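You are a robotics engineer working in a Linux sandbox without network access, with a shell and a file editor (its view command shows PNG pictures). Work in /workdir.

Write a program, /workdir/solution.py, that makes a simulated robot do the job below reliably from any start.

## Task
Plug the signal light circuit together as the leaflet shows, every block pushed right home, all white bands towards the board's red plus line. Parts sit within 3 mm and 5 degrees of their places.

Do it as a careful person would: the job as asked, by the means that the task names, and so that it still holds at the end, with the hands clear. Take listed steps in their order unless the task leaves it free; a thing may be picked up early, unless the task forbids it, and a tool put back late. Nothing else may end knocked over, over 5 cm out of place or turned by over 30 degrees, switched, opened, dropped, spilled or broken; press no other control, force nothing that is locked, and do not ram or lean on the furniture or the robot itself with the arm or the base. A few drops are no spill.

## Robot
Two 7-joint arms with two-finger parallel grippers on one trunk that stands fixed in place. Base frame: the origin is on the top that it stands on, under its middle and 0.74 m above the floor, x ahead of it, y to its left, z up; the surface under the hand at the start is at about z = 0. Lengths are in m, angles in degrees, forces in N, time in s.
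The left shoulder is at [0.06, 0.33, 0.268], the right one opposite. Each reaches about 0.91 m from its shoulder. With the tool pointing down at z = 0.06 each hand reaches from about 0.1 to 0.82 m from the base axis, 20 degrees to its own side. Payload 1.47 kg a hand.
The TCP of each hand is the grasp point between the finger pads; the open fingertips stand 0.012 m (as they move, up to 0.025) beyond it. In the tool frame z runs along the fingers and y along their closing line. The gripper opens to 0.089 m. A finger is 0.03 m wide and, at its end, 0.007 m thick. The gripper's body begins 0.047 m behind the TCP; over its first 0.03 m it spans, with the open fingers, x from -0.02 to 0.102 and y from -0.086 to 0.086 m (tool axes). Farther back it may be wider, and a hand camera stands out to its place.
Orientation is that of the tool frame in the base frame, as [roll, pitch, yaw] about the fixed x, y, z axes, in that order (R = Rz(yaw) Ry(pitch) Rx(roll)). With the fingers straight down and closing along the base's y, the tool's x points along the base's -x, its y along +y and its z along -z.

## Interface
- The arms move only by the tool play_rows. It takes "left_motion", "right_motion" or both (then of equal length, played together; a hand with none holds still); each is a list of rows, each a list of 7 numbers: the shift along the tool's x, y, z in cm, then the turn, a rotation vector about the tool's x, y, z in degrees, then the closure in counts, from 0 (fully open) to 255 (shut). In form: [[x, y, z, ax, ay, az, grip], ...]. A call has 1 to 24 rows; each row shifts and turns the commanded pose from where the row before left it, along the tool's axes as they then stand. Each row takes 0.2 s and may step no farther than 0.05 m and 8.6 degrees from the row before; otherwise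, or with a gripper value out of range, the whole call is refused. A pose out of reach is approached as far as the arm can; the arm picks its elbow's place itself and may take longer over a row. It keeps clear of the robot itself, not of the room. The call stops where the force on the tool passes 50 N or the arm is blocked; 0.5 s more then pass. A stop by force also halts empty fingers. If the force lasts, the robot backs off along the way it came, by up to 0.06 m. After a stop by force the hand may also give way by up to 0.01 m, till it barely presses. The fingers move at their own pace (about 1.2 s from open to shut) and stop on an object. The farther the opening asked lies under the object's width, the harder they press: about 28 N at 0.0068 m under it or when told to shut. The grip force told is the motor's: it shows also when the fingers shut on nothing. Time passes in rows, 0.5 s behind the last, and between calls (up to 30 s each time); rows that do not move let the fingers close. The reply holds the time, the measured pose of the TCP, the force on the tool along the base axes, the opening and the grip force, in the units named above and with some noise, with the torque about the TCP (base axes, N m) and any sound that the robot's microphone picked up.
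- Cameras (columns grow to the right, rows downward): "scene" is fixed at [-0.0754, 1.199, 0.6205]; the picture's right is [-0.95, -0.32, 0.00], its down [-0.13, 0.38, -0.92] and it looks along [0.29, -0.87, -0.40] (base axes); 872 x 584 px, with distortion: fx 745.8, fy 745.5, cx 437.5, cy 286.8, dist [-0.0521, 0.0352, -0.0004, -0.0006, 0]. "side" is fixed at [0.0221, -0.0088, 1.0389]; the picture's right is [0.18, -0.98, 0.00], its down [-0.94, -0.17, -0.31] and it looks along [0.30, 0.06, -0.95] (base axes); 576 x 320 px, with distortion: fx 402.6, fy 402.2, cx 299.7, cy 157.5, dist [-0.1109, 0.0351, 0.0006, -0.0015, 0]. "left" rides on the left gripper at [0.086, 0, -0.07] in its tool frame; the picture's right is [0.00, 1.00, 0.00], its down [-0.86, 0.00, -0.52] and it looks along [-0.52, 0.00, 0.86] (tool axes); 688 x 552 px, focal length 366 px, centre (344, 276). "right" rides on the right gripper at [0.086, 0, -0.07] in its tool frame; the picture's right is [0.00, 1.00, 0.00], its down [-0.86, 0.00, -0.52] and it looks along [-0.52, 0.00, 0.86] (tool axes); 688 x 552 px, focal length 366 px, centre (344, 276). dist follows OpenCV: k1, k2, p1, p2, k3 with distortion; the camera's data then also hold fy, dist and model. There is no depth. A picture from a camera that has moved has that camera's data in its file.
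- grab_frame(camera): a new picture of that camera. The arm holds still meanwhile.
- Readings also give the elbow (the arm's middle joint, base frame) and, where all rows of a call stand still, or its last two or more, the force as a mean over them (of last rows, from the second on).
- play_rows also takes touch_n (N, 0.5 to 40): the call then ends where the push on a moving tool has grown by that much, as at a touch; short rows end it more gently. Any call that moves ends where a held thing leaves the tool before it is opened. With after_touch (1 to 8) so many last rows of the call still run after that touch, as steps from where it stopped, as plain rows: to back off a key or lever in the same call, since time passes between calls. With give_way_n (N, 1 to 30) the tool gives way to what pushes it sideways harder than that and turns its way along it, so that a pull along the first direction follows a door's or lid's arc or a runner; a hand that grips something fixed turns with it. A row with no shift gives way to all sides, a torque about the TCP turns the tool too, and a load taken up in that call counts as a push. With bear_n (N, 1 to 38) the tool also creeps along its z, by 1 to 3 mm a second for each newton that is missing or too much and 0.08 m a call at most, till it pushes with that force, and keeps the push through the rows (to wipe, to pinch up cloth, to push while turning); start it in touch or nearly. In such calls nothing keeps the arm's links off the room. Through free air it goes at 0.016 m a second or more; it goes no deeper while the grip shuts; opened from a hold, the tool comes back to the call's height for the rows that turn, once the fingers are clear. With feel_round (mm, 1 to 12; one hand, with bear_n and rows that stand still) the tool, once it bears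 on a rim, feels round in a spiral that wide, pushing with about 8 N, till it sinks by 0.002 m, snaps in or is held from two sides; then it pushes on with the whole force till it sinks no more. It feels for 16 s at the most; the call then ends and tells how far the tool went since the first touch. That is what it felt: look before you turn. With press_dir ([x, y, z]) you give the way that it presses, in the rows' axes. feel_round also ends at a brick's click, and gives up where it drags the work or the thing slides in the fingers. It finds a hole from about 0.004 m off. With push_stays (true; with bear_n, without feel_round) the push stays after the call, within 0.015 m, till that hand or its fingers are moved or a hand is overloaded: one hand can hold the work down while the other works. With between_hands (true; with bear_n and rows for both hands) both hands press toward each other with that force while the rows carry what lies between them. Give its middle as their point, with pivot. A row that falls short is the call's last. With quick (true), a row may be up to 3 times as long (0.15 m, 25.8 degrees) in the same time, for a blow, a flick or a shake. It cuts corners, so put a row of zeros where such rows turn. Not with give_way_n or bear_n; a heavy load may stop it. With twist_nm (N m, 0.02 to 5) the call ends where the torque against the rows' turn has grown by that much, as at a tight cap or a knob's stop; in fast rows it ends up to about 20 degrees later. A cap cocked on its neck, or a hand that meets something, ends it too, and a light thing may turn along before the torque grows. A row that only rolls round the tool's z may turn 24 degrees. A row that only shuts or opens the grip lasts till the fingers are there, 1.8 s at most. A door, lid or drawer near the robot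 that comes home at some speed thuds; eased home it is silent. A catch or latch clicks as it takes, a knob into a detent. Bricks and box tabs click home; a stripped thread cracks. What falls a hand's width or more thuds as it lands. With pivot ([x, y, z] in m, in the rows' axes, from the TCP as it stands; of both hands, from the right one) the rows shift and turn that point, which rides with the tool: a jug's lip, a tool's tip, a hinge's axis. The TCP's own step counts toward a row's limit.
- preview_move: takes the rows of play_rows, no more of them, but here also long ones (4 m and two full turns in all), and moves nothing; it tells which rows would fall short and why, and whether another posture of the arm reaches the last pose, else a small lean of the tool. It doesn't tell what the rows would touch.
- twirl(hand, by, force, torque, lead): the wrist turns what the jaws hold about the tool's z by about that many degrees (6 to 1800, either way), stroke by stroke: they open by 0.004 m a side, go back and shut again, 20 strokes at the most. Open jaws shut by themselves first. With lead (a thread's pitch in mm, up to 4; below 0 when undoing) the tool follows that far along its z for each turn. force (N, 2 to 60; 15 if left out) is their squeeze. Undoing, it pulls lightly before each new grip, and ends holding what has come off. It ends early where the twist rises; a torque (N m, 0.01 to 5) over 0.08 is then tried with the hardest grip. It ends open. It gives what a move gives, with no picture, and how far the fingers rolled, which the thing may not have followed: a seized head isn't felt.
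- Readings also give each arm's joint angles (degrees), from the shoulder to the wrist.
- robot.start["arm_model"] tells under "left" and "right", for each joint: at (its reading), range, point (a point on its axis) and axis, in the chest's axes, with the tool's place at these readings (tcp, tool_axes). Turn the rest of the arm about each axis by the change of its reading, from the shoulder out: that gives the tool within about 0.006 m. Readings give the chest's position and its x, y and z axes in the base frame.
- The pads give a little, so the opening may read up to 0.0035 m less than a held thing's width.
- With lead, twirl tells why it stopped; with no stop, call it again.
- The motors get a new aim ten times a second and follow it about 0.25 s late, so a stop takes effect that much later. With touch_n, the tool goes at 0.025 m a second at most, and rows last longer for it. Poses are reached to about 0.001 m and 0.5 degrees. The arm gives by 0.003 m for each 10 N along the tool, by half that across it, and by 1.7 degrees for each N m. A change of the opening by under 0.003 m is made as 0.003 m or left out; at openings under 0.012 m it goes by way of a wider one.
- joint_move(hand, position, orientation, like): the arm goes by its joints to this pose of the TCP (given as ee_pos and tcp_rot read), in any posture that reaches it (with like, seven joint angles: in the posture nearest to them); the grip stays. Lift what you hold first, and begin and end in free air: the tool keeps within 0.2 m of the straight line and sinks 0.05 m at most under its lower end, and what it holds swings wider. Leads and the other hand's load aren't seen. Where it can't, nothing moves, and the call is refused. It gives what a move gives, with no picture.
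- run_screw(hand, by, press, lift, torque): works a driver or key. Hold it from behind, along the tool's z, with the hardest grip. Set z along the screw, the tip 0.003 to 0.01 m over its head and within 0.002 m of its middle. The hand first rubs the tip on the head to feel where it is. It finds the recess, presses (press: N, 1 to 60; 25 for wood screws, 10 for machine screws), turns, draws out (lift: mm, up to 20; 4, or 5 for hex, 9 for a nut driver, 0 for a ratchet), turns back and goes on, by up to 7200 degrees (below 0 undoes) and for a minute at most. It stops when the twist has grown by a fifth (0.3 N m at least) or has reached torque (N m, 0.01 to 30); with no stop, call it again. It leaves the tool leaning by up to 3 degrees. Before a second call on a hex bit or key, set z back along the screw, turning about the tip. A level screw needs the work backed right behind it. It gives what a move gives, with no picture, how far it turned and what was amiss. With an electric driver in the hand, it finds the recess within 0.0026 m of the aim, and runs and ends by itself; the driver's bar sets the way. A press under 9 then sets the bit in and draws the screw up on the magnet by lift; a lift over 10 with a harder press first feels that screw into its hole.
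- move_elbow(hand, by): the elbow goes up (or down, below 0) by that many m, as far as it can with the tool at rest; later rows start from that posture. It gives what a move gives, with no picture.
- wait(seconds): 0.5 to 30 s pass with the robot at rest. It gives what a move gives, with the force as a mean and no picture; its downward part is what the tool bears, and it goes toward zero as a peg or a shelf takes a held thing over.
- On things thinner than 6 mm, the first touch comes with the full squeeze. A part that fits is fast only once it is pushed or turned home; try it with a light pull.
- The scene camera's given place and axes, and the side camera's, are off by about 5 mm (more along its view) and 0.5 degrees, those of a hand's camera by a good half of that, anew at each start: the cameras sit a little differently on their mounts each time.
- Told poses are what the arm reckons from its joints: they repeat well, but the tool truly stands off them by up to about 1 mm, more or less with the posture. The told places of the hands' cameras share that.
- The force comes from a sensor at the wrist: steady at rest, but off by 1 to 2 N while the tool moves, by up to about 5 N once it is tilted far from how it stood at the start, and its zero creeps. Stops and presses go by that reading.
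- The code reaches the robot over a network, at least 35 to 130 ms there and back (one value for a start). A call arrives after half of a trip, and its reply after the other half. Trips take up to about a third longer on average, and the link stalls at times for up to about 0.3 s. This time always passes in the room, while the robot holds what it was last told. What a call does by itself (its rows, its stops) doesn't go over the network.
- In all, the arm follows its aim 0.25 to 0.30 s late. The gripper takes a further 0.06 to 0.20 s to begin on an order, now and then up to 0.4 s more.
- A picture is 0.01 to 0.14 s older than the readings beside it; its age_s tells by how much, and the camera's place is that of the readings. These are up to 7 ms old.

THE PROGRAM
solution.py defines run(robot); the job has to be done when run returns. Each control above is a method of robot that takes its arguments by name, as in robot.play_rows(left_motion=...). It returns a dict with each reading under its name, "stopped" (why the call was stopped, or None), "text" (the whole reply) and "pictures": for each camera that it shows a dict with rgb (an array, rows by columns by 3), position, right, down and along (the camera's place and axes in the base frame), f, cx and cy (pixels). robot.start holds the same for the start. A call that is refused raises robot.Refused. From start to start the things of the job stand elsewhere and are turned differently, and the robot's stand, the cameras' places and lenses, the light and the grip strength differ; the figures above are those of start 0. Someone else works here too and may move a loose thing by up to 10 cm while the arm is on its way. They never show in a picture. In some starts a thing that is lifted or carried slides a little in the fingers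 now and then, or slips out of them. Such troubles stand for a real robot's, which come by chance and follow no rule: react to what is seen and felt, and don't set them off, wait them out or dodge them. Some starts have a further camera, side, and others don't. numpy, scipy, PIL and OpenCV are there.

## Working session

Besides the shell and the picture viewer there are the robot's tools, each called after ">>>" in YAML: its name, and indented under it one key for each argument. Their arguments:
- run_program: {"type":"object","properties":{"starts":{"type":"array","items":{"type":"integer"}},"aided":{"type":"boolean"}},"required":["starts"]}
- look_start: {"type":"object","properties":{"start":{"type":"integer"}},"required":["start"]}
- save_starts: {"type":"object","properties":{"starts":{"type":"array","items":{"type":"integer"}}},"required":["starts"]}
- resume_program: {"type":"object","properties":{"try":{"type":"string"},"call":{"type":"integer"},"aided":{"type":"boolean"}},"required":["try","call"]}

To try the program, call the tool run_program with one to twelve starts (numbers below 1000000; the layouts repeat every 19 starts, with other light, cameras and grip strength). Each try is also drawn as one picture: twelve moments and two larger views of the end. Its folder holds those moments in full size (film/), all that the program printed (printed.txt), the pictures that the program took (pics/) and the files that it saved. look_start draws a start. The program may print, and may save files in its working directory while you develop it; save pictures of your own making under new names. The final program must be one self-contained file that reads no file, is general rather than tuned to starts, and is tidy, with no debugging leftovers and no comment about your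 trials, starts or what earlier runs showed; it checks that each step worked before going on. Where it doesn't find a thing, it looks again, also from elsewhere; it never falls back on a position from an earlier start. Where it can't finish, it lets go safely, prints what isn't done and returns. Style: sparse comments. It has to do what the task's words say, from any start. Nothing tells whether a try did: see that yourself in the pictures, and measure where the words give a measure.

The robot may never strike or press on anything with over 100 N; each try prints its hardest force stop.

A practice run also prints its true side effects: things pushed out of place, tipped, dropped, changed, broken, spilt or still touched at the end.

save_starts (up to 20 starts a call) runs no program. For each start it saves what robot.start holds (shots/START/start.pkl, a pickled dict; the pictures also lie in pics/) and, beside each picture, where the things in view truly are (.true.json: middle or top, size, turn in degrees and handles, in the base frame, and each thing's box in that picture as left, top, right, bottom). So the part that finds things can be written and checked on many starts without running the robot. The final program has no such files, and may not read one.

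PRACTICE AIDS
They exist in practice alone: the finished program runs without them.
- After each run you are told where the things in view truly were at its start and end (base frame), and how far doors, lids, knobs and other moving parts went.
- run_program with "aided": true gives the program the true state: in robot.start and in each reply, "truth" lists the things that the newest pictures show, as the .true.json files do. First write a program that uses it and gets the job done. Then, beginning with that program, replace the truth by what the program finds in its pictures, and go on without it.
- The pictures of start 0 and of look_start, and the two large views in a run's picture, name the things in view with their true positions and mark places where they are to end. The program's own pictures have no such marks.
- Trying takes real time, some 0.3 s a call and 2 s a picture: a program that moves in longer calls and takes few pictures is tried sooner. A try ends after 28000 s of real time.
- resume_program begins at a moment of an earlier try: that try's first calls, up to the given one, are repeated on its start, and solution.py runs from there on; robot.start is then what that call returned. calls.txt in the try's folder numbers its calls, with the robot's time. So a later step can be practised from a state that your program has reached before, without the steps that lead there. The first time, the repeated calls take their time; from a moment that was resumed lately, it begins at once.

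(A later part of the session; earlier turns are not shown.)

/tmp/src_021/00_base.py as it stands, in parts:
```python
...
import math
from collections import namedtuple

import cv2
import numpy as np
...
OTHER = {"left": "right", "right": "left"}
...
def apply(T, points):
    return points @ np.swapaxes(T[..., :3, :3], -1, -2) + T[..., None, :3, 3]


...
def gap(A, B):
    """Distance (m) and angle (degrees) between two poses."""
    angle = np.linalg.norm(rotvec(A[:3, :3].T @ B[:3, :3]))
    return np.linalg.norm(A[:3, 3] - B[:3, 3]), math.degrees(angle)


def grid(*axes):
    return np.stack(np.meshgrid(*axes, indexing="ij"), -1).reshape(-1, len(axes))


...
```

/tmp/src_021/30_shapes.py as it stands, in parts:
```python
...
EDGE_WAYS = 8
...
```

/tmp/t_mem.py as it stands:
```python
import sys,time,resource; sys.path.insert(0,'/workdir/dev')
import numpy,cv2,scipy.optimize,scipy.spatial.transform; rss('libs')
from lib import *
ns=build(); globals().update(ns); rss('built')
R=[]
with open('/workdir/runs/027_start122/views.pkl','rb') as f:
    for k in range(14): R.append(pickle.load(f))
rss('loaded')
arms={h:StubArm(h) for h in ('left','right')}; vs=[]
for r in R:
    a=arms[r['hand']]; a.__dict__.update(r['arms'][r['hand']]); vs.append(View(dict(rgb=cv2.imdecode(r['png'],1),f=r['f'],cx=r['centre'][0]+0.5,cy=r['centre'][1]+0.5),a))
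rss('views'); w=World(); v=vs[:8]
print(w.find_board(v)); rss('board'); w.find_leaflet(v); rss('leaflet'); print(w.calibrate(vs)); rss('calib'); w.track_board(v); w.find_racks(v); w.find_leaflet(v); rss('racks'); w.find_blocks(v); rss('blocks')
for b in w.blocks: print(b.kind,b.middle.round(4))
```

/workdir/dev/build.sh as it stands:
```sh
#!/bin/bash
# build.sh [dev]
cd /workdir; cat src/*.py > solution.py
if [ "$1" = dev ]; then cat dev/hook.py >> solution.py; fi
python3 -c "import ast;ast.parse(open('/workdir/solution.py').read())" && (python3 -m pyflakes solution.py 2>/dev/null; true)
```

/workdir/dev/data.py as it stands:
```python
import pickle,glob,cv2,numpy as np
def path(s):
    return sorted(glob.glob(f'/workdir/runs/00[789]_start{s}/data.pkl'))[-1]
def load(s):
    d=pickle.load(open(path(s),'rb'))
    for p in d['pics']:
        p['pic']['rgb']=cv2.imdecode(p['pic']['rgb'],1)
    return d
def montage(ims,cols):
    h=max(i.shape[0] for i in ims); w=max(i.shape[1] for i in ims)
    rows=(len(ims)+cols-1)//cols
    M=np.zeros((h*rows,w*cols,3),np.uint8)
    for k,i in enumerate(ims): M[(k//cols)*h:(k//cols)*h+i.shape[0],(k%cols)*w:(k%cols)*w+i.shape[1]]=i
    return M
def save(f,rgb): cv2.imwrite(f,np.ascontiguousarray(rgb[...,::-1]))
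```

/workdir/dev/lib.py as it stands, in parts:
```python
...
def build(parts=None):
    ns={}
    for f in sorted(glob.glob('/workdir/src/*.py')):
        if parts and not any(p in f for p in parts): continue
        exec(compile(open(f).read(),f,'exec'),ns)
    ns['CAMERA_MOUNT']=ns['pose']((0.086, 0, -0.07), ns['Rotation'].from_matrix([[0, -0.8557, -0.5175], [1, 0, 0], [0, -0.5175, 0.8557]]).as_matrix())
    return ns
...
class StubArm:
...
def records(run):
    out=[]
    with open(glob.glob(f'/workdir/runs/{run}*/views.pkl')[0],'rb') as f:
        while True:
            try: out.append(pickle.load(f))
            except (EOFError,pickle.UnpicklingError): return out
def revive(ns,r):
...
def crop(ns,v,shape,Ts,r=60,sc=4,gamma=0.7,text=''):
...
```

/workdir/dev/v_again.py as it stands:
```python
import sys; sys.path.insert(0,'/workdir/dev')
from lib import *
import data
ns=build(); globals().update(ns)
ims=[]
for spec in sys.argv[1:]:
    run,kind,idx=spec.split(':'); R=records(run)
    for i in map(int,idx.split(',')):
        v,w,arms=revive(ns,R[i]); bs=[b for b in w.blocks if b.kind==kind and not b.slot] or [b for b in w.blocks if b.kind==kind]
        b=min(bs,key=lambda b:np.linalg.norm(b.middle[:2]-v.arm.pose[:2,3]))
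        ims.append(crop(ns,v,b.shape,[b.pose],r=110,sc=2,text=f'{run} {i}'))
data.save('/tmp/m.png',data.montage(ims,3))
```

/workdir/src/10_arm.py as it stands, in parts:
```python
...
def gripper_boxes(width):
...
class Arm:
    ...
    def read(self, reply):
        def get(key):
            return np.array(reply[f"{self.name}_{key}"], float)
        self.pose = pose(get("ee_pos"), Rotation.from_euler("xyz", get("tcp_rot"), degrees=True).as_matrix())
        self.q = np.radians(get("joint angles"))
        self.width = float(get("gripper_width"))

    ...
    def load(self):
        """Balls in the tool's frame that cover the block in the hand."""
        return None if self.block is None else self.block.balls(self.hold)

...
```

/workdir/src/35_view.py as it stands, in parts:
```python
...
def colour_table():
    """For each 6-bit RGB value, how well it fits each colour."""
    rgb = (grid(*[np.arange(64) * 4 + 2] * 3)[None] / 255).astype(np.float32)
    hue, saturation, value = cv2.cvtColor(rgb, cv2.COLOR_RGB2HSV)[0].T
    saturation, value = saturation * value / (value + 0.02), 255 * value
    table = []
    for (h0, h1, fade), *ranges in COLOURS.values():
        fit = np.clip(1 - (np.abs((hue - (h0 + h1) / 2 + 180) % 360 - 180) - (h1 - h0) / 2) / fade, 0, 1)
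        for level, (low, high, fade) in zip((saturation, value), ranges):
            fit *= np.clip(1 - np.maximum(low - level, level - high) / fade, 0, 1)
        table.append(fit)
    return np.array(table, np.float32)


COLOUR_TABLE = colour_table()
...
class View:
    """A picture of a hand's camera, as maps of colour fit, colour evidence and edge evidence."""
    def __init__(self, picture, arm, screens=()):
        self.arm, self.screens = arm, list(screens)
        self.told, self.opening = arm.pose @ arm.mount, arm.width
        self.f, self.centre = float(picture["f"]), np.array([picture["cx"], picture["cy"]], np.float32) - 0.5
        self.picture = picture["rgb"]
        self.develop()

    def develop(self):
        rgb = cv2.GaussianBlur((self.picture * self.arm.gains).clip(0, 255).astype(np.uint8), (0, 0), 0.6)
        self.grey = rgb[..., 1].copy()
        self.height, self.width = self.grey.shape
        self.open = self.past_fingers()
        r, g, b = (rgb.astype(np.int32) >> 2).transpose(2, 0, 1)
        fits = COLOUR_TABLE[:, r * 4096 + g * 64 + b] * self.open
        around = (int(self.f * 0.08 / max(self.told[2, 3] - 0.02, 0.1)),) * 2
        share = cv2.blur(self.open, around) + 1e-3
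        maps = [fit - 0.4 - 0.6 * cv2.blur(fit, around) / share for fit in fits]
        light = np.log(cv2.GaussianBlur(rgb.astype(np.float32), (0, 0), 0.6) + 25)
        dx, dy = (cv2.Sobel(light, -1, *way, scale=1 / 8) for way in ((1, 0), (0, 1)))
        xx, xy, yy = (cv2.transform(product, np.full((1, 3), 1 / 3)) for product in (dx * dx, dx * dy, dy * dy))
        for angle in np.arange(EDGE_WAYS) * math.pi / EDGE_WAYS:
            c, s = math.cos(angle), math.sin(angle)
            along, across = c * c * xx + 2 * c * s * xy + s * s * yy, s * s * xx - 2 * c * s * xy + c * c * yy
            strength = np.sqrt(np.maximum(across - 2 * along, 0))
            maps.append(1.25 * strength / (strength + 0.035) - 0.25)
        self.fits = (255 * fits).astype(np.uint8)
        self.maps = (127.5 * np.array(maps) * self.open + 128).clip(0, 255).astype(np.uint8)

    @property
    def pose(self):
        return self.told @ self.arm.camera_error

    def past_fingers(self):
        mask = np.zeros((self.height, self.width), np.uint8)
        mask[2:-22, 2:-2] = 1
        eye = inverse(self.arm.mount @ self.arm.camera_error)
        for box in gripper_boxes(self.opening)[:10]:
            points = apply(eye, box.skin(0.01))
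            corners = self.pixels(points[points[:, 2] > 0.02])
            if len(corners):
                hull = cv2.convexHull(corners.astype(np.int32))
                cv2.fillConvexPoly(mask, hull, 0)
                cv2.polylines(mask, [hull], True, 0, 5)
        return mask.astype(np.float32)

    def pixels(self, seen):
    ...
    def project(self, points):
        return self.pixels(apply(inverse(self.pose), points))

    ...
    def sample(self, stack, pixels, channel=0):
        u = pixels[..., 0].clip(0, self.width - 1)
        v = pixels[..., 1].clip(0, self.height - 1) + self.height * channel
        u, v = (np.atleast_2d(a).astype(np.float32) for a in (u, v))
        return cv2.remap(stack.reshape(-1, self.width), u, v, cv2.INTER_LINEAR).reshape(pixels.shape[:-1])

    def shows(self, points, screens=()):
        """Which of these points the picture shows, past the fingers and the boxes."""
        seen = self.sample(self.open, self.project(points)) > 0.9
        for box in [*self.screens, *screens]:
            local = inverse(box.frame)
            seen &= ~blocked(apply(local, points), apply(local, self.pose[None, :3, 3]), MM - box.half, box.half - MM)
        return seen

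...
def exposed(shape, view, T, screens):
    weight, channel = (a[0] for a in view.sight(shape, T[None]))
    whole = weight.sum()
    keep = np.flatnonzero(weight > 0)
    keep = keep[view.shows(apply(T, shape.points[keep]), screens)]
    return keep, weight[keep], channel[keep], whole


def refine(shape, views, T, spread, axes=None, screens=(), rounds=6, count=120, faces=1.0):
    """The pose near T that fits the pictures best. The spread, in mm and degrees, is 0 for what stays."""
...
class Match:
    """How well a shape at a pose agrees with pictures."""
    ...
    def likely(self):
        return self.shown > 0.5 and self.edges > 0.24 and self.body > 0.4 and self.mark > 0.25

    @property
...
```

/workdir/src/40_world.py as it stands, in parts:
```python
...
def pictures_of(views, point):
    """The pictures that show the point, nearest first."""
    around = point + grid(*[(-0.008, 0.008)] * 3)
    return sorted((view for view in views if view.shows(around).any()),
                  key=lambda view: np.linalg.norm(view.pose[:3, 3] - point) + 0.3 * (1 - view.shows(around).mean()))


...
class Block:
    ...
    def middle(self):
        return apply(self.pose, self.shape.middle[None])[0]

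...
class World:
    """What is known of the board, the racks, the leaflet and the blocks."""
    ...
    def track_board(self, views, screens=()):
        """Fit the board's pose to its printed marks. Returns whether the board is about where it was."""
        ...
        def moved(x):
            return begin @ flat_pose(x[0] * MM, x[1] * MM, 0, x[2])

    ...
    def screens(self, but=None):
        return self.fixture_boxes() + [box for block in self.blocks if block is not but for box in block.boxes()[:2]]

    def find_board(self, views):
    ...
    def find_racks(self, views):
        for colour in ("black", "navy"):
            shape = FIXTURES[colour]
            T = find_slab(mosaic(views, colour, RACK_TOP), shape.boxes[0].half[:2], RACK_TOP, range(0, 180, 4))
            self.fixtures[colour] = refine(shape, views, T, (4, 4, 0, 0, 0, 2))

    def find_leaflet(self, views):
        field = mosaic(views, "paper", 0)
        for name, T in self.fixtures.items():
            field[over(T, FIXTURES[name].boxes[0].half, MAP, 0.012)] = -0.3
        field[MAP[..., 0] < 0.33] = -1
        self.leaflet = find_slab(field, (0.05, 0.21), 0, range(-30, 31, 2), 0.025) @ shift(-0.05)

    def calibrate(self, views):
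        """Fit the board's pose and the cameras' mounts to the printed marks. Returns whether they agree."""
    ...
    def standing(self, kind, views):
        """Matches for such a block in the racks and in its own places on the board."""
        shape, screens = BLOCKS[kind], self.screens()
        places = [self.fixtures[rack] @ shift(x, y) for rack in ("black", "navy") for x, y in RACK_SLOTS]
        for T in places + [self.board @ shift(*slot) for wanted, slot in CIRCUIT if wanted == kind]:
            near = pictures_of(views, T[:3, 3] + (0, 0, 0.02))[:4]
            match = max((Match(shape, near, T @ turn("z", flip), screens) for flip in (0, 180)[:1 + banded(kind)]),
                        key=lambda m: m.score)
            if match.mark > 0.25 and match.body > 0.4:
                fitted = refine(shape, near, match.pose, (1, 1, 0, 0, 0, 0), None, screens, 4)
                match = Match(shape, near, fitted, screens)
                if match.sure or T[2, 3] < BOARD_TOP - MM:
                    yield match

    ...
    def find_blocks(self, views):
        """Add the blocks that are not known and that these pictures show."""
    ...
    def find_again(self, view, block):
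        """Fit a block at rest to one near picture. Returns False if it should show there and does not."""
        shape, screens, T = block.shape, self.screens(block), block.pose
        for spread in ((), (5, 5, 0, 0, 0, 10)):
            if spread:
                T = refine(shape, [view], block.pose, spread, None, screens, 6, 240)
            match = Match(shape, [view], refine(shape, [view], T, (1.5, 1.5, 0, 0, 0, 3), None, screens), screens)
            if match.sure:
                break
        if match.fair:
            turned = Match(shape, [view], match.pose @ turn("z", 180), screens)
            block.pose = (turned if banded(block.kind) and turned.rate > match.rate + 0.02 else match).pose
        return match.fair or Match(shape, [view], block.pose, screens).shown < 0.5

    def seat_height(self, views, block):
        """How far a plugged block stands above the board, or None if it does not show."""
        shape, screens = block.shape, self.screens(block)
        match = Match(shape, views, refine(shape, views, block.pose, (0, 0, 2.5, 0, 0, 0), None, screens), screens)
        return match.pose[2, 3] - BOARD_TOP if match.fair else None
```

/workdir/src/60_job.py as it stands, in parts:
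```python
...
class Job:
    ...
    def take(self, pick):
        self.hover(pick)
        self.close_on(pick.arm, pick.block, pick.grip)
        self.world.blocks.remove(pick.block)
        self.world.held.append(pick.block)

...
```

```bash
cd /workdir && python3 - <<'E'
def sub(f,a,b):
    s=open(f).read(); assert s.count(a)==1,(f,a,s.count(a)); open(f,'w').write(s.replace(a,b))
f='src/35_view.py'; s=open(f).read()
i,j=s.index('        self.picture = picture["rgb"]'),s.index('    @property\n    def pose(self):')
s=s[:i]+'''        self.picture = picture["rgb"]
        self.height, self.width = self.picture.shape[:2]
        self.develop()

    def develop(self):
        """Apply what is known of the camera. The maps are large, so they are made only when needed."""
        self.balanced = cv2.GaussianBlur((self.picture * self.arm.gains).clip(0, 255).astype(np.uint8), (0, 0), 0.6)
        self.grey, self.open = self.balanced[..., 1].copy(), self.past_fingers()
        for name in ("fits", "maps"):
            vars(self).pop(name, None)

    @cached_property
    def fits(self):
        r, g, b = (self.balanced.astype(np.int32) >> 2).transpose(2, 0, 1)
        return COLOUR_TABLE.take(r * 4096 + g * 64 + b, 1) * self.open

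    @cached_property
    def maps(self):
        return np.array([(127.5 * layer * self.open + 128).clip(0, 255).astype(np.uint8) for layer in self.layers()])

    def layers(self):
        around = (int(self.f * 0.08 / max(self.told[2, 3] - 0.02, 0.1)),) * 2
        share = cv2.blur(self.open.astype(np.float32), around) + 1e-3
        for fit in self.fits:
            fit = fit.astype(np.float32) / 255
            yield fit - 0.4 - 0.6 * cv2.blur(fit, around) / share
        light = np.log(cv2.GaussianBlur(self.balanced.astype(np.float32), (0, 0), 0.6) + 25)
        dx, dy = (cv2.Sobel(light, -1, *way, scale=1 / 8) for way in ((1, 0), (0, 1)))
        xx, xy, yy = (cv2.transform(a * b, np.full((1, 3), 1 / 3)) for a, b in ((dx, dx), (dx, dy), (dy, dy)))
        for angle in np.arange(EDGE_WAYS) * math.pi / EDGE_WAYS:
            c, s = math.cos(angle), math.sin(angle)
            along, across = c * c * xx + 2 * c * s * xy + s * s * yy, s * s * xx - 2 * c * s * xy + c * c * yy
            strength = np.sqrt(np.maximum(across - 2 * along, 0))
            yield 1.25 * strength / (strength + 0.035) - 0.25

'''+s[j:]
open(f,'w').write(s)
sub(f,'        return mask.astype(np.float32)\n','        return mask\n')
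sub(f,'''        table.append(fit)
    return np.array(table, np.float32)''','''        table.append((255 * fit).astype(np.uint8))
    return np.array(table)''')
sub(f,'self.sample(self.open, self.project(points)) > 0.9','self.sample(self.open, self.project(points)) > 0')
sub('src/00_base.py','from collections import namedtuple\n','from collections import namedtuple\nfrom functools import cached_property\n')
E
python3 --version; dev/build.sh dev; OMP_NUM_THREADS=1 python3 /tmp/t_mem.py; cat dev/find_all.sh
```

```text
Python 3.13.15
libs peak 89 MB now 91616 0.4 s
built peak 111 MB now 114604 0.5 s
loaded peak 111 MB now 114608 0.5 s
views peak 170 MB now 158388 0.9 s
True
board peak 283 MB now 270144 1.9 s
leaflet peak 283 MB now 270272 2.1 s
True
calib peak 283 MB now 242756 2.7 s
racks peak 287 MB now 272800 4.1 s
blocks peak 287 MB now 273120 6.6 s
yellow light [0.343  0.2502 0.033 ]
link [ 0.2848 -0.3067  0.033 ]
resistor [0.283  0.1877 0.033 ]
resistor [0.3412 0.1859 0.033 ]
fuse [0.285  0.2517 0.033 ]
red button [ 0.3429 -0.3065  0.033 ]
green button [0.2271 0.2534 0.033 ]
red light [0.142  0.1918 0.0105]
green light [ 0.395  -0.2412  0.0105]
battery [ 0.1957 -0.3591  0.0105]
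yellow button [ 0.314  -0.1835  0.0105]
resistor [ 0.1633 -0.233   0.0105]
export OMP_NUM_THREADS=1 OPENBLAS_NUM_THREADS=1; cd /workdir; python3 dev/t_find.py 0 1 2 3 4 5 6 7 8 9 >/tmp/a.txt 2>&1 & python3 dev/t_find.py 10 11 12 13 14 15 16 17 18 > /tmp/b.txt 2>&1; wait; cat /tmp/a.txt /tmp/b.txt
```

```bash
cd /workdir && OMP_NUM_THREADS=1 python3 dev/v_again.py 027_start127:resistor:39,60,69; grep " again .*resistor" runs/027_start127/log.txt; cat > /tmp/t_127.py <<'E'
import sys; sys.path.insert(0,'/workdir/dev')
from lib import *
np.set_printoptions(linewidth=200,precision=1,suppress=True)
ns=build(); globals().update(ns)
R=records('027_start127')
for i in (39,60,69):
    v,w,arms=revive(ns,R[i]); b=min((b for b in w.blocks if b.kind=='resistor' and not b.slot),key=lambda b:np.linalg.norm(b.middle[:2]-v.arm.pose[:2,3]))
    s=w.screens(b)
    for faces in (1,0.5,0.3):
        T=refine(b.shape,[v],b.pose,(1.5,1.5,0,0,0,3),None,s,faces=faces); m=Match(b.shape,[v],T,s)
        T2=refine(b.shape,[v],refine(b.shape,[v],b.pose,(5,5,0,0,0,10),None,s,6,240,faces=faces),(1.5,1.5,0,0,0,3),None,s,faces=faces); m2=Match(b.shape,[v],T2,s)
        print(i,faces,1000*(T-b.pose)[:3,3],'e%.2f b%.2f m%.2f sc%.0f'%(m.edges,m.body,m.mark,m.score),1000*(T2-b.pose)[:3,3],'e%.2f b%.2f m%.2f sc%.0f'%(m2.edges,m2.body,m2.mark,m2.score))
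E
OMP_NUM_THREADS=1 python3 /tmp/t_127.py
```

```text
  71  121.7  again 17 resistor True [-0.   0.1 -0.   0.   0.   0.3] e0.75 b0.70 m0.65 s1.00
 143  239.8  again 30 resistor True [0.6 0.3 0.  0.  0.  0.3] e0.78 b0.61 m0.66 s1.00
 200  337.2  again 39 resistor False [ 0.  0. -0.  0.  0. -0.] e0.51 b0.27 m0.57 s1.00
 275  457.3  again 60 resistor False [ 0. -0.  0.  0.  0. -0.] e0.44 b0.53 m0.50 s1.00
 308  511.7  again 69 resistor False [0. 0. 0. 0. 0. 0.] e0.56 b0.23 m0.40 s1.00
 379  619.0  again 90 resistor True [ 0.   0.2 -0.7  0.6  0.  -0. ] e0.48 b0.95 m0.50 s1.00
39 1 [-0.4 -0.1  0. ] e0.55 b0.28 m0.46 sc-325 [15.2 14.9  0. ] e0.08 b0.89 m0.09 sc-75
39 0.5 [-0.4 -0.   0. ] e0.55 b0.27 m0.47 sc-325 [-0.4 -0.   0. ] e0.55 b0.27 m0.46 sc-329
39 0.3 [-0.4 -0.   0. ] e0.55 b0.27 m0.47 sc-325 [-0.4 -0.   0. ] e0.55 b0.27 m0.46 sc-325
60 1 [-0.5  0.3  0. ] e0.53 b0.52 m0.50 sc-139 [22.3  9.1  0. ] e-0.05 b0.95 m0.25 sc-89
60 0.5 [-0.4  0.4  0. ] e0.54 b0.51 m0.50 sc-139 [-0.4  0.4  0. ] e0.54 b0.51 m0.50 sc-139
60 0.3 [-0.4  0.4  0. ] e0.54 b0.51 m0.50 sc-140 [-0.4  0.4  0. ] e0.54 b0.51 m0.50 sc-140
69 1 [-0.3 -0.2  0. ] e0.56 b0.24 m0.59 sc-288 [-24.6 -16.4   0. ] e-0.01 b0.91 m0.21 sc7
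69 0.5 [-0.3 -0.2  0. ] e0.57 b0.24 m0.56 sc-289 [-0.3 -0.2  0. ] e0.57 b0.24 m0.56 sc-289
69 0.3 [-0.3 -0.1  0. ] e0.57 b0.24 m0.53 sc-291 [-0.3 -0.1  0. ] e0.57 b0.24 m0.53 sc-291
```

View /tmp/m.png

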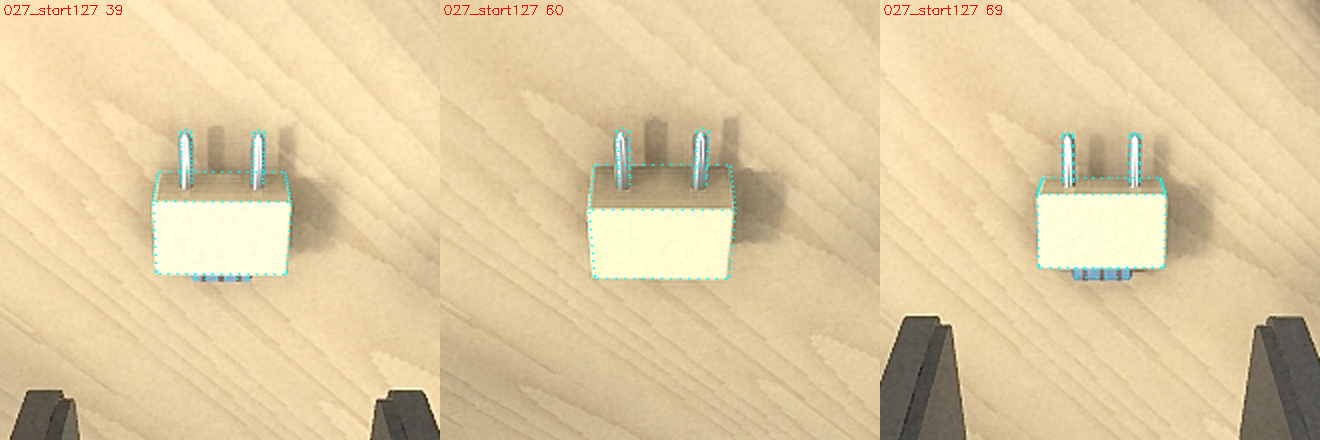

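```bash
cd /workdir && python3 - <<'E'
def sub(f,a,b):
    s=open(f).read(); assert s.count(a)==1,(f,a,s.count(a)); open(f,'w').write(s.replace(a,b))
sub('src/40_world.py','''        shape, screens, T = block.shape, self.screens(block), block.pose
        for spread in ((), (5, 5, 0, 0, 0, 10)):
            if spread:
                T = refine(shape, [view], block.pose, spread, None, screens, 6, 240)
            match = Match(shape, [view], refine(shape, [view], T, (1.5, 1.5, 0, 0, 0, 3), None, screens), screens)
            if match.sure:
                break
''','''        shape, screens = block.shape, self.screens(block)

        def fit(T):
            return Match(shape, [view], refine(shape, [view], T, (1.5, 1.5, 0, 0, 0, 3), None, screens), screens)

        match = fit(block.pose)
        if not match.sure:
            wide = fit(refine(shape, [view], block.pose, (5, 5, 0, 0, 0, 10), None, screens, 6, 240, faces=0.5))
            match = max(match, wide, key=lambda m: m.edges)
''')
E
cat > dev/t_survey.py <<'E'
"""margins of the first survey in logged runs"""
import sys,os,time; sys.path.insert(0,'/workdir/dev')
from lib import *
np.set_printoptions(linewidth=200,precision=1,suppress=True)
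ns=build(); globals().update(ns)
D=[d for d in sorted(glob.glob('/workdir/runs/0*_start*')) if os.path.basename(d)>='018' and os.path.exists(d+'/views.pkl')]
for d in D[int(sys.argv[1])::2]:
    R=[]
    with open(d+'/views.pkl','rb') as f:
        try:
            for k in range(15): R.append(pickle.load(f))
        except EOFError: pass
    arms={h:StubArm(h) for h in ('left','right')}; vs=[]
    for r in R[:14]:
        if r['tag']!='look_from': break
        a=arms[r['hand']]; a.__dict__.update(r['arms'][r['hand']]); o=r['arms'][OTHER[r['hand']]]
        vs.append(View(dict(rgb=cv2.imdecode(r['png'],1),f=r['f'],cx=r['centre'][0]+0.5,cy=r['centre'][1]+0.5),a,[b.moved(o['pose']) for b in gripper_boxes(o['width'])]))
    w=World(); v=vs[:8]; ok=w.find_board(v); w.find_leaflet(v); ok&=w.calibrate(vs); ok&=w.track_board(v); w.find_racks(v); w.find_leaflet(v); w.find_blocks(v)
    out=[]
    for b in w.blocks:
        m=Match(b.shape,pictures_of(v,b.middle)[:4],b.pose,w.screens(b))
        if m.edges<0.33 or m.body<0.6 or m.mark<0.36: out.append('%s(%s) e%.2f b%.2f m%.2f s%.1f'%(b.kind,'up' if b.pose[2,2]>0.7 else 'ly',m.edges,m.body,m.mark,m.shown))
    if len(R)>14:
        for k,T,_ in R[14]['blocks']:
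            g=min((gap(T,b.pose)[0] for b in w.blocks if b.kind==k),default=1)
            if g>0.0015: out.append('CHANGED %s %.1f'%(k,1000*g))
    clip=np.mean([(x.picture.max(2)>=253).mean() for x in v])
    print(os.path.basename(d),ok,len(w.blocks),'clip %.2f'%clip,arms['left'].gains.round(2).tolist(),'; '.join(out),flush=True)
E
export OMP_NUM_THREADS=1 OPENBLAS_NUM_THREADS=1; (python3 dev/t_survey.py 0 > /tmp/s0.txt 2>&1 & python3 dev/t_survey.py 1 > /tmp/s1.txt 2>&1; wait); sort /tmp/s0.txt /tmp/s1.txt
```

```text
018_start3 True 12 clip 0.00 [0.97, 1.0, 1.03] red button(up) e0.57 b0.60 m0.95 s3.3; yellow button(up) e0.62 b0.51 m0.89 s3.0
018_start4 True 12 clip 0.02 [0.99, 0.99, 1.02] yellow button(up) e0.61 b0.53 m0.87 s3.4
018_start7 True 12 clip 0.00 [0.96, 0.98, 1.07] yellow button(up) e0.56 b0.48 m0.77 s4.0
018_start8 True 12 clip 0.00 [1.02, 0.98, 1.01] red button(up) e0.52 b0.55 m0.94 s4.0
019_start1 True 12 clip 0.00 [0.99, 0.98, 1.03] red button(up) e0.56 b0.57 m0.93 s3.0; yellow button(up) e0.59 b0.46 m0.83 s4.0
019_start10 True 12 clip 0.00 [0.97, 0.99, 1.05] red button(up) e0.59 b0.45 m0.95 s3.6
019_start11 True 12 clip 0.00 [1.01, 0.99, 1.0] red button(up) e0.61 b0.47 m0.96 s3.5
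019_start2 True 12 clip 0.00 [0.96, 0.99, 1.05] yellow button(up) e0.61 b0.50 m0.81 s4.0
019_start5 True 12 clip 0.00 [1.0, 0.99, 1.01] yellow button(up) e0.51 b0.54 m0.87 s3.9; red button(up) e0.55 b0.49 m0.94 s3.4
019_start6 True 12 clip 0.00 [0.99, 0.98, 1.03] 
019_start9 True 12 clip 0.00 [0.99, 0.98, 1.03] battery(up) e0.55 b0.56 m0.78 s3.3; resistor(up) e0.66 b0.58 m0.55 s3.6
020_start12 True 12 clip 0.00 [0.97, 0.98, 1.06] red button(up) e0.56 b0.45 m0.95 s3.5
020_start13 True 12 clip 0.00 [0.99, 0.99, 1.02] yellow button(up) e0.60 b0.52 m0.84 s3.6; red button(up) e0.57 b0.47 m0.93 s3.0
020_start14 True 12 clip 0.00 [0.99, 0.98, 1.03] resistor(up) e0.66 b0.56 m0.57 s4.0
020_start15 True 12 clip 0.00 [1.0, 0.99, 1.02] yellow button(up) e0.56 b0.52 m0.86 s4.0; resistor(up) e0.68 b0.56 m0.57 s4.0; red button(up) e0.61 b0.52 m0.95 s3.5
020_start16 True 12 clip 0.00 [1.02, 0.98, 1.0] red button(up) e0.57 b0.52 m0.93 s3.0; yellow button(up) e0.60 b0.46 m0.87 s3.4
020_start17 True 12 clip 0.00 [0.99, 0.98, 1.03] red button(up) e0.57 b0.50 m0.94 s3.5; yellow button(up) e0.52 b0.54 m0.86 s4.0
020_start18 True 12 clip 0.00 [0.97, 0.98, 1.05] 
021_start100 True 12 clip 0.00 [0.97, 0.99, 1.04] yellow button(up) e0.58 b0.51 m0.90 s4.0; red button(up) e0.62 b0.45 m0.96 s3.3
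021_start101 True 12 clip 0.00 [0.98, 0.99, 1.03] 
021_start102 True 12 clip 0.00 [1.0, 0.98, 1.03] red button(up) e0.60 b0.57 m0.96 s4.0; yellow button(up) e0.61 b0.45 m0.86 s4.0
021_start103 True 12 clip 0.00 [0.98, 0.99, 1.03] red button(up) e0.53 b0.58 m0.93 s4.0
021_start104 True 12 clip 0.00 [1.01, 0.98, 1.01] battery(up) e0.54 b0.60 m0.79 s3.2; resistor(up) e0.64 b0.60 m0.57 s3.5
021_start105 True 12 clip 0.00 [0.97, 0.98, 1.05] red button(up) e0.58 b0.50 m0.95 s3.6
021_start106 True 12 clip 0.00 [0.99, 0.99, 1.03] red button(up) e0.59 b0.47 m0.96 s3.4
021_start107 True 12 clip 0.00 [0.96, 0.99, 1.06] red button(up) e0.57 b0.50 m0.95 s3.6
021_start108 True 12 clip 0.00 [1.0, 0.99, 1.01] yellow button(up) e0.59 b0.54 m0.86 s3.6; red button(up) e0.57 b0.46 m0.92 s3.0
021_start109 True 12 clip 0.00 [1.02, 0.99, 1.0] yellow button(up) e0.56 b0.55 m0.88 s3.9; resistor(up) e0.66 b0.57 m0.61 s4.0
023_start119 True 12 clip 0.02 [0.97, 1.0, 1.04] red button(up) e0.59 b0.51 m0.94 s3.4; yellow button(up) e0.54 b0.54 m0.86 s4.0
027_start120 True 12 clip 0.00 [1.04, 0.98, 0.99] 
027_start121 True 12 clip 0.00 [1.0, 0.99, 1.01] red button(up) e0.59 b0.59 m0.96 s4.0; yellow button(up) e0.61 b0.52 m0.85 s4.0
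027_start122 True 12 clip 0.00 [0.98, 0.98, 1.04] 
027_start123 True 12 clip 0.00 [1.0, 0.98, 1.02] resistor(up) e0.62 b0.59 m0.53 s3.6
027_start124 False 12 clip 0.00 [1.0, 1.0, 1.0] yellow button(up) e0.33 b0.52 m0.86 s3.8; red button(up) e0.37 b0.45 m0.90 s3.5
027_start125 True 12 clip 0.00 [0.99, 0.99, 1.03] red button(up) e0.55 b0.48 m0.94 s3.5
027_start126 True 12 clip 0.00 [1.0, 0.97, 1.03] yellow button(up) e0.56 b0.58 m0.86 s4.0; red button(up) e0.54 b0.46 m0.95 s3.6
027_start127 True 12 clip 0.07 [0.99, 0.98, 1.03] red button(up) e0.55 b0.55 m0.91 s3.0; green button(up) e0.45 b0.57 m0.89 s4.0
027_start128 True 12 clip 0.00 [1.03, 0.98, 0.99] resistor(up) e0.69 b0.58 m0.59 s4.0; yellow button(up) e0.55 b0.55 m0.90 s3.9
027_start129 True 12 clip 0.00 [0.97, 0.98, 1.05] battery(up) e0.54 b0.59 m0.80 s3.4; red button(up) e0.59 b0.60 m0.94 s3.5; yellow button(up) e0.52 b0.57 m0.85 s4.0
027_start130 True 12 clip 0.00 [1.0, 0.98, 1.02] red button(up) e0.53 b0.56 m0.91 s3.0; yellow button(up) e0.58 b0.52 m0.86 s3.3
027_start131 True 12 clip 0.00 [0.99, 0.98, 1.03] red button(up) e0.59 b0.53 m0.95 s3.8
```

```bash
cd /workdir && cat > /tmp/v_btn.py <<'E'
import sys,os; sys.path.insert(0,'/workdir/dev')
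from lib import *
import data
ns=build(); globals().update(ns)
ims=[]
for run,kind in (('021_start102','yellow button'),('027_start126','red button'),('019_start10','red button')):
    R=[]
    with open(f'/workdir/runs/{run}/views.pkl','rb') as f:
        for k in range(15): R.append(pickle.load(f))
    _,w,arms=revive(ns,R[14]); vs=[]
    for r in R[:8]:
        for h in arms: r['arms'][h]['camera_error']=arms[h].camera_error; r['arms'][h]['gains']=arms[h].gains
        vs.append(revive(ns,r)[0])
    b=[b for b in w.blocks if b.kind==kind][0]
    for v in (pictures_of(vs,b.middle)*2)[:4]:
        m=Match(b.shape,[v],b.pose,w.screens(b))
        keep,wt,ch,_=exposed(b.shape,v,b.pose,w.screens(b)); keep=keep[(b.shape.part[keep]==0)&~b.shape.edge[keep]]
        px=v.project(apply(b.pose,b.shape.points[keep])).round().astype(int); rgb=v.balanced[px[:,1],px[:,0]]
        for name,sel in (('top',b.shape.ways[keep][:,2]>0.5),('side',b.shape.ways[keep][:,2]<0.5)):
            if sel.any(): print(run,name,sel.sum(),np.percentile(rgb[sel],[20,50,80],axis=0).round().astype(int).tolist())
        ims.append(crop(ns,v,b.shape,[b.pose][:1],r=40,sc=4,gamma=1,text='%s b%.2f'%(run,m.body)))
data.save('/tmp/m.png',data.montage(ims,4))
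E
OMP_NUM_THREADS=1 python3 /tmp/v_btn.py
```

```text
021_start102 top 69 [[81, 79, 78], [92, 89, 89], [103, 101, 102]]
021_start102 side 133 [[13, 19, 31], [21, 27, 40], [31, 41, 53]]
021_start102 top 69 [[75, 73, 73], [88, 80, 82], [100, 96, 93]]
021_start102 side 133 [[15, 22, 35], [19, 26, 39], [30, 36, 51]]
021_start102 top 69 [[44, 46, 50], [50, 51, 53], [74, 73, 61]]
021_start102 side 133 [[22, 29, 38], [26, 32, 42], [30, 35, 49]]
021_start102 top 69 [[60, 61, 62], [71, 68, 68], [94, 85, 76]]
021_start102 side 133 [[28, 35, 45], [33, 39, 49], [37, 42, 56]]
027_start126 top 69 [[64, 62, 65], [76, 69, 73], [99, 79, 79]]
027_start126 side 133 [[8, 13, 23], [16, 19, 28], [32, 40, 60]]
027_start126 top 69 [[47, 45, 48], [55, 51, 52], [98, 61, 60]]
027_start126 side 133 [[19, 24, 34], [25, 30, 38], [35, 43, 62]]
027_start126 top 66 [[44, 40, 41], [50, 46, 45], [95, 60, 65]]
027_start126 side 133 [[13, 17, 25], [17, 21, 31], [22, 26, 38]]
027_start126 top 40 [[40, 36, 37], [48, 40, 41], [118, 61, 61]]
027_start126 side 107 [[15, 20, 30], [19, 25, 36], [25, 29, 39]]
019_start10 top 69 [[55, 52, 55], [64, 60, 60], [97, 69, 71]]
019_start10 side 133 [[21, 27, 38], [27, 33, 46], [34, 42, 58]]
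019_start10 top 69 [[64, 60, 63], [74, 68, 71], [112, 83, 85]]
019_start10 side 133 [[7, 12, 20], [14, 18, 25], [33, 41, 59]]
019_start10 top 60 [[39, 36, 38], [45, 40, 42], [80, 57, 50]]
019_start10 side 129 [[9, 13, 20], [20, 26, 39], [25, 33, 48]]
019_start10 top 45 [[47, 42, 42], [58, 47, 48], [94, 63, 64]]
019_start10 side 115 [[13, 17, 26], [17, 21, 28], [22, 25, 34]]
```

View /tmp/m.png

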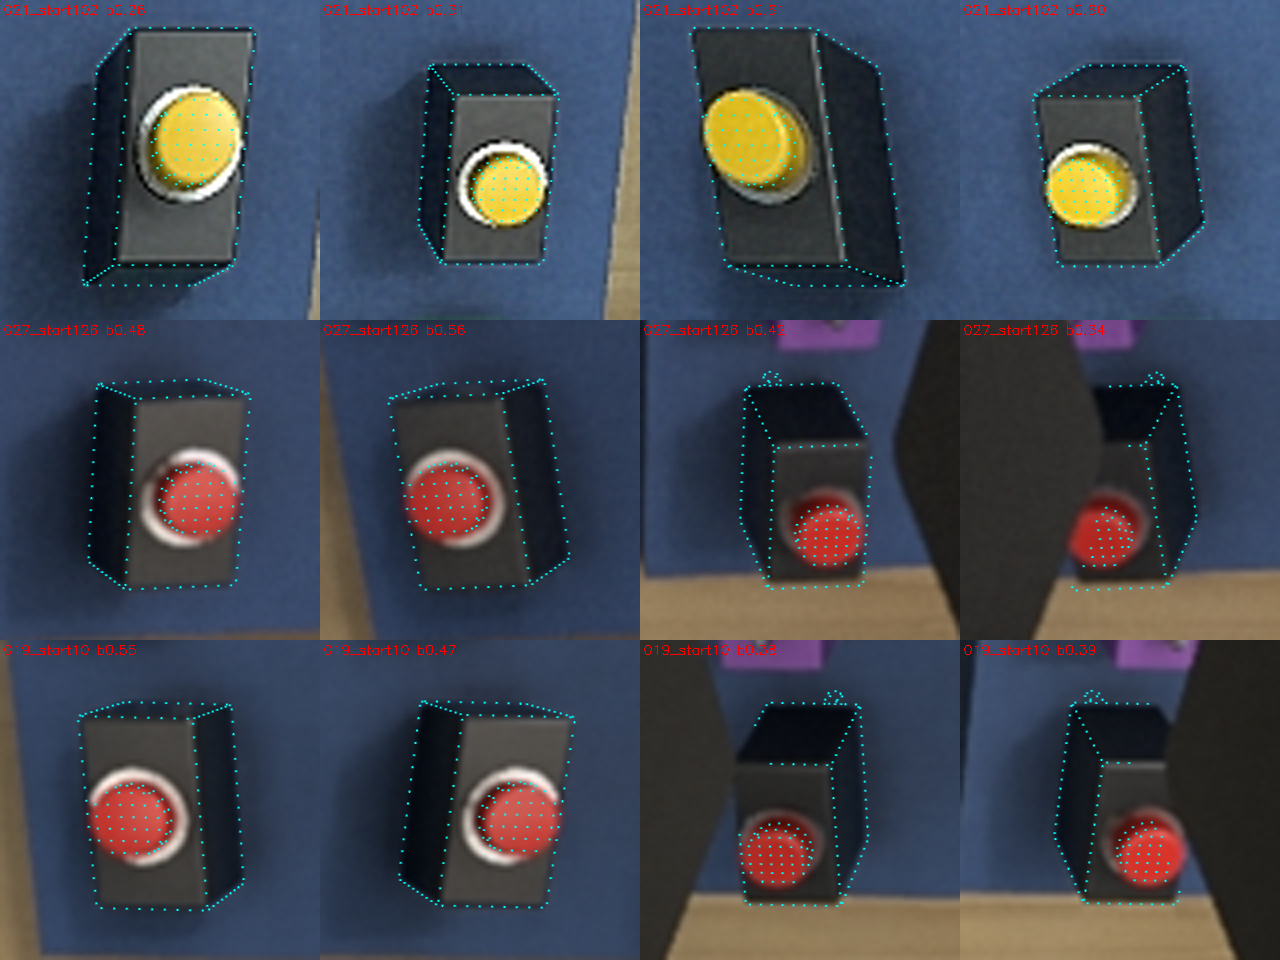

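```bash
cd /workdir && cp -r src /tmp/src_027b && cat > dev/t_expo.py <<'E'
"""first survey under other exposure"""
import sys,os,time; sys.path.insert(0,'/workdir/dev')
from lib import *
ns=build(); globals().update(ns)
RUNS=['027_start127','018_start4','023_start119','027_start126','021_start102','027_start128','027_start125','027_start123']
for run in RUNS[int(sys.argv[1])::2]:
    R=[]
    with open(f'/workdir/runs/{run}/views.pkl','rb') as f:
        for k in range(15): R.append(pickle.load(f))
    line=run+' med %d'%np.median([np.median(cv2.imdecode(r['png'],1)[...,0]) for r in R[:8]])
    for gain in map(float,sys.argv[2:]):
        arms={h:StubArm(h) for h in ('left','right')}; vs=[]
        for r in R[:14]:
            a=arms[r['hand']]; a.__dict__.update(r['arms'][r['hand']]); o=r['arms'][OTHER[r['hand']]]
            vs.append(View(dict(rgb=(cv2.imdecode(r['png'],1)*gain).clip(0,255).astype(np.uint8),f=r['f'],cx=r['centre'][0]+0.5,cy=r['centre'][1]+0.5),a,[b.moved(o['pose']) for b in gripper_boxes(o['width'])]))
        w=World(); v=vs[:8]
        try:
            ok=w.find_board(v); w.find_leaflet(v); ok&=w.calibrate(vs); ok&=w.track_board(v); w.find_racks(v); w.find_leaflet(v); w.find_blocks(v)
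        except Exception as e: line+=f' | x{gain} EXC {e!r}'; continue
        bad=[k for k,T,_ in R[14]['blocks'] if not any(b.kind==k and gap(T,b.pose)[0]<0.003 for b in w.blocks)]
        fx=[n for n,T in R[14]['fixtures'].items() if gap(T,w.fixtures[n])[0]>0.003]+['leaflet']*int(gap(R[14]['leaflet'],w.leaflet)[0]>0.015)
        line+=f' | x{gain} {ok} n{len(w.blocks)} {bad+fx}'
    print(line,flush=True)
E
export OMP_NUM_THREADS=1 OPENBLAS_NUM_THREADS=1; (python3 dev/t_expo.py 0 0.6 1.15 1.3 > /tmp/s0.txt 2>&1 & python3 dev/t_expo.py 1 0.6 1.15 1.3 > /tmp/s1.txt 2>&1; wait); sort /tmp/s0.txt /tmp/s1.txt
python3 - <<'E'
import glob,pickle,cv2,numpy as np,os
out=[]
for d in sorted(glob.glob('/workdir/runs/0*_start*/views.pkl')):
    if d.split('/')[-2]<'018': continue
    with open(d,'rb') as f: R=[pickle.load(f) for k in range(8)]
    out.append([int(np.median([np.median(cv2.imdecode(r['png'],1)[...,0]) for r in R if r['hand']==h])) for h in ('left','right')])
print(sorted(sum(out,[])))
E
```

```text
018_start4 med 149 | x0.6 True n12 [] | x1.15 True n12 [] | x1.3 True n11 ['green button']
021_start102 med 142 | x0.6 True n12 [] | x1.15 True n11 ['yellow button'] | x1.3 True n11 ['yellow button']
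023_start119 med 151 | x0.6 True n11 ['red light'] | x1.15 True n12 [] | x1.3 True n11 ['resistor', 'black']
027_start123 med 130 | x0.6 True n12 ['leaflet'] | x1.15 True n12 [] | x1.3 True n12 []
027_start125 med 130 | x0.6 True n12 ['leaflet'] | x1.15 True n12 [] | x1.3 True n11 ['red button']
027_start126 med 141 | x0.6 True n12 ['leaflet'] | x1.15 True n12 [] | x1.3 True n11 ['red button']
027_start127 med 166 | x0.6 True n12 [] | x1.15 True n12 [] | x1.3 True n11 ['fuse', 'resistor', 'black']
027_start128 med 125 | x0.6 EXC KeyError('board') | x1.15 True n12 [] | x1.3 True n12 []
[107, 110, 112, 112, 117, 119, 119, 120, 121, 121, 121, 122, 123, 123, 124, 126, 126, 126, 126, 127, 128, 128, 128, 129, 130, 130, 130, 130, 131, 131, 132, 132, 133, 133, 133, 133, 134, 134, 134, 135, 136, 136, 137, 137, 137, 138, 138, 138, 140, 140, 140, 140, 142, 143, 145, 145, 145, 146, 146, 146, 147, 147, 147, 147, 149, 149, 150, 150, 151, 151, 151, 151, 151, 154, 155, 155, 158, 160, 161, 168, 170, 197]
```

```bash
cd /workdir && python3 - <<'E'
def sub(f,a,b):
    s=open(f).read(); assert s.count(a)==1,(f,a,s.count(a)); open(f,'w').write(s.replace(a,b))
sub('src/35_view.py','''        return self.shown > 0.5 and self.edges > 0.24 and self.body > 0.4 and self.mark > 0.25
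''','''        return self.shown > 0.5 and self.mark > 0.25 and (self.edges > 0.24 and self.body > 0.4
                                                          or self.edges > 0.4 and self.body > 0.2)
''')
sub('src/40_world.py','if match.mark > 0.25 and match.body > 0.4:','if match.mark > 0.25 and match.body > 0.2:')
E
export OMP_NUM_THREADS=1 OPENBLAS_NUM_THREADS=1; (python3 dev/t_expo.py 0 0.75 1.15 1.3 > /tmp/s0.txt 2>&1 & python3 dev/t_expo.py 1 0.75 1.15 1.3 > /tmp/s1.txt 2>&1; wait); sort /tmp/s0.txt /tmp/s1.txt
cat > /tmp/t_lev.py <<'E'
import sys,os; sys.path.insert(0,'/workdir/dev')
from lib import *
ns=build(); globals().update(ns)
for d in sorted(glob.glob('/workdir/runs/0*_start*/views.pkl'))[-24:]:
    with open(d,'rb') as f:
        try: R=[pickle.load(f) for k in range(15)]
        except EOFError: continue
    B=R[14]['fixtures']['board']; blank=apply(B, grid((-0.061, 0.005, 0.066), np.linspace(-0.07, 0.07, 15), [0])); o={'left':[],'right':[]}
    for r in R[:14]:
        v,_,_=revive(ns,r); s=v.shows(blank)
        if s.sum()>10: o[r['hand']].append(int(np.median(v.picture[tuple(v.project(blank[s]).astype(int).T[::-1])][:,1])))
    print(d.split('/')[-2],o)
E
python3 /tmp/t_lev.py
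```

```text
018_start4 med 149 | x0.75 True n12 [] | x1.15 True n12 [] | x1.3 True n12 []
021_start102 med 142 | x0.75 True n12 [] | x1.15 True n12 [] | x1.3 True n12 []
023_start119 med 151 | x0.75 True n12 [] | x1.15 True n12 [] | x1.3 True n11 ['resistor', 'black']
027_start123 med 130 | x0.75 True n12 [] | x1.15 True n12 [] | x1.3 True n12 []
027_start125 med 130 | x0.75 True n12 [] | x1.15 True n12 [] | x1.3 True n12 []
027_start126 med 141 | x0.75 True n12 [] | x1.15 True n12 [] | x1.3 True n12 []
027_start127 med 166 | x0.75 True n12 [] | x1.15 True n12 [] | x1.3 True n11 ['fuse', 'resistor', 'black']
027_start128 med 125 | x0.75 True n12 ['leaflet'] | x1.15 True n12 [] | x1.3 True n12 []
020_start18 {'left': [147, 161, 148, 150, 153, 158], 'right': [150, 149, 150, 158, 159]}
021_start100 {'left': [174, 184, 153, 169, 175, 150, 160], 'right': [189, 181, 196, 186, 177]}
021_start101 {'left': [176, 172, 162, 179, 166], 'right': [188, 176, 180, 188, 179, 184, 183]}
021_start102 {'left': [194, 181, 180, 181, 164], 'right': [207, 205, 197, 192, 198, 199, 206]}
021_start103 {'left': [187, 167, 174, 183, 149], 'right': [191, 182, 168, 169, 167]}
021_start104 {'left': [158, 184, 150, 149, 146, 149, 148], 'right': [162, 172, 149, 153, 155]}
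021_start105 {'left': [154, 178, 157, 156, 128, 142, 136], 'right': [164, 142, 154, 164, 162]}
021_start106 {'left': [168, 188, 148, 169, 149, 148, 168], 'right': [158, 156, 137, 149, 143]}
021_start107 {'left': [139, 156, 132, 142, 139, 129, 138], 'right': [169, 162, 176, 174, 172]}
021_start108 {'left': [170, 206, 169, 161, 156, 180, 165], 'right': [179, 187, 178, 174, 172, 158]}
021_start109 {'left': [139, 176, 137, 132, 138, 129, 117], 'right': [147, 140, 129, 125, 136]}
023_start119 {'left': [193, 209, 161, 192, 195, 166, 171], 'right': [149, 173, 149, 150, 164]}
027_start120 {'left': [162, 148, 133, 160, 132], 'right': [162, 152, 157, 180, 173, 175, 183]}
027_start121 {'left': [183, 186, 161, 172, 140], 'right': [185, 174, 176, 180, 192, 184, 180]}
027_start123 {'left': [154, 160, 141, 142, 146, 131, 133], 'right': [172, 148, 164, 150, 155]}
027_start125 {'left': [165, 165, 139, 148, 129, 132, 138], 'right': [150, 150, 141, 132, 144]}
027_start126 {'left': [163, 174, 161, 167, 148, 145, 147], 'right': [165, 142, 150, 152, 140]}
027_start127 {'left': [214, 254, 227, 217, 210, 212, 229], 'right': [151, 155, 170, 134, 158, 155]}
027_start128 {'left': [134, 153, 126, 122, 119, 136, 123], 'right': [160, 147, 148, 138, 144]}
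027_start129 {'left': [162, 193, 139, 156, 147, 150, 143], 'right': [155, 136, 151, 140, 144]}
027_start130 {'left': [197, 225, 177, 167, 169, 168], 'right': [156, 154, 177, 146, 150, 132]}
027_start131 {'left': [168, 183, 152, 145, 144, 144, 156], 'right': [146, 148, 143, 142, 138]}
```

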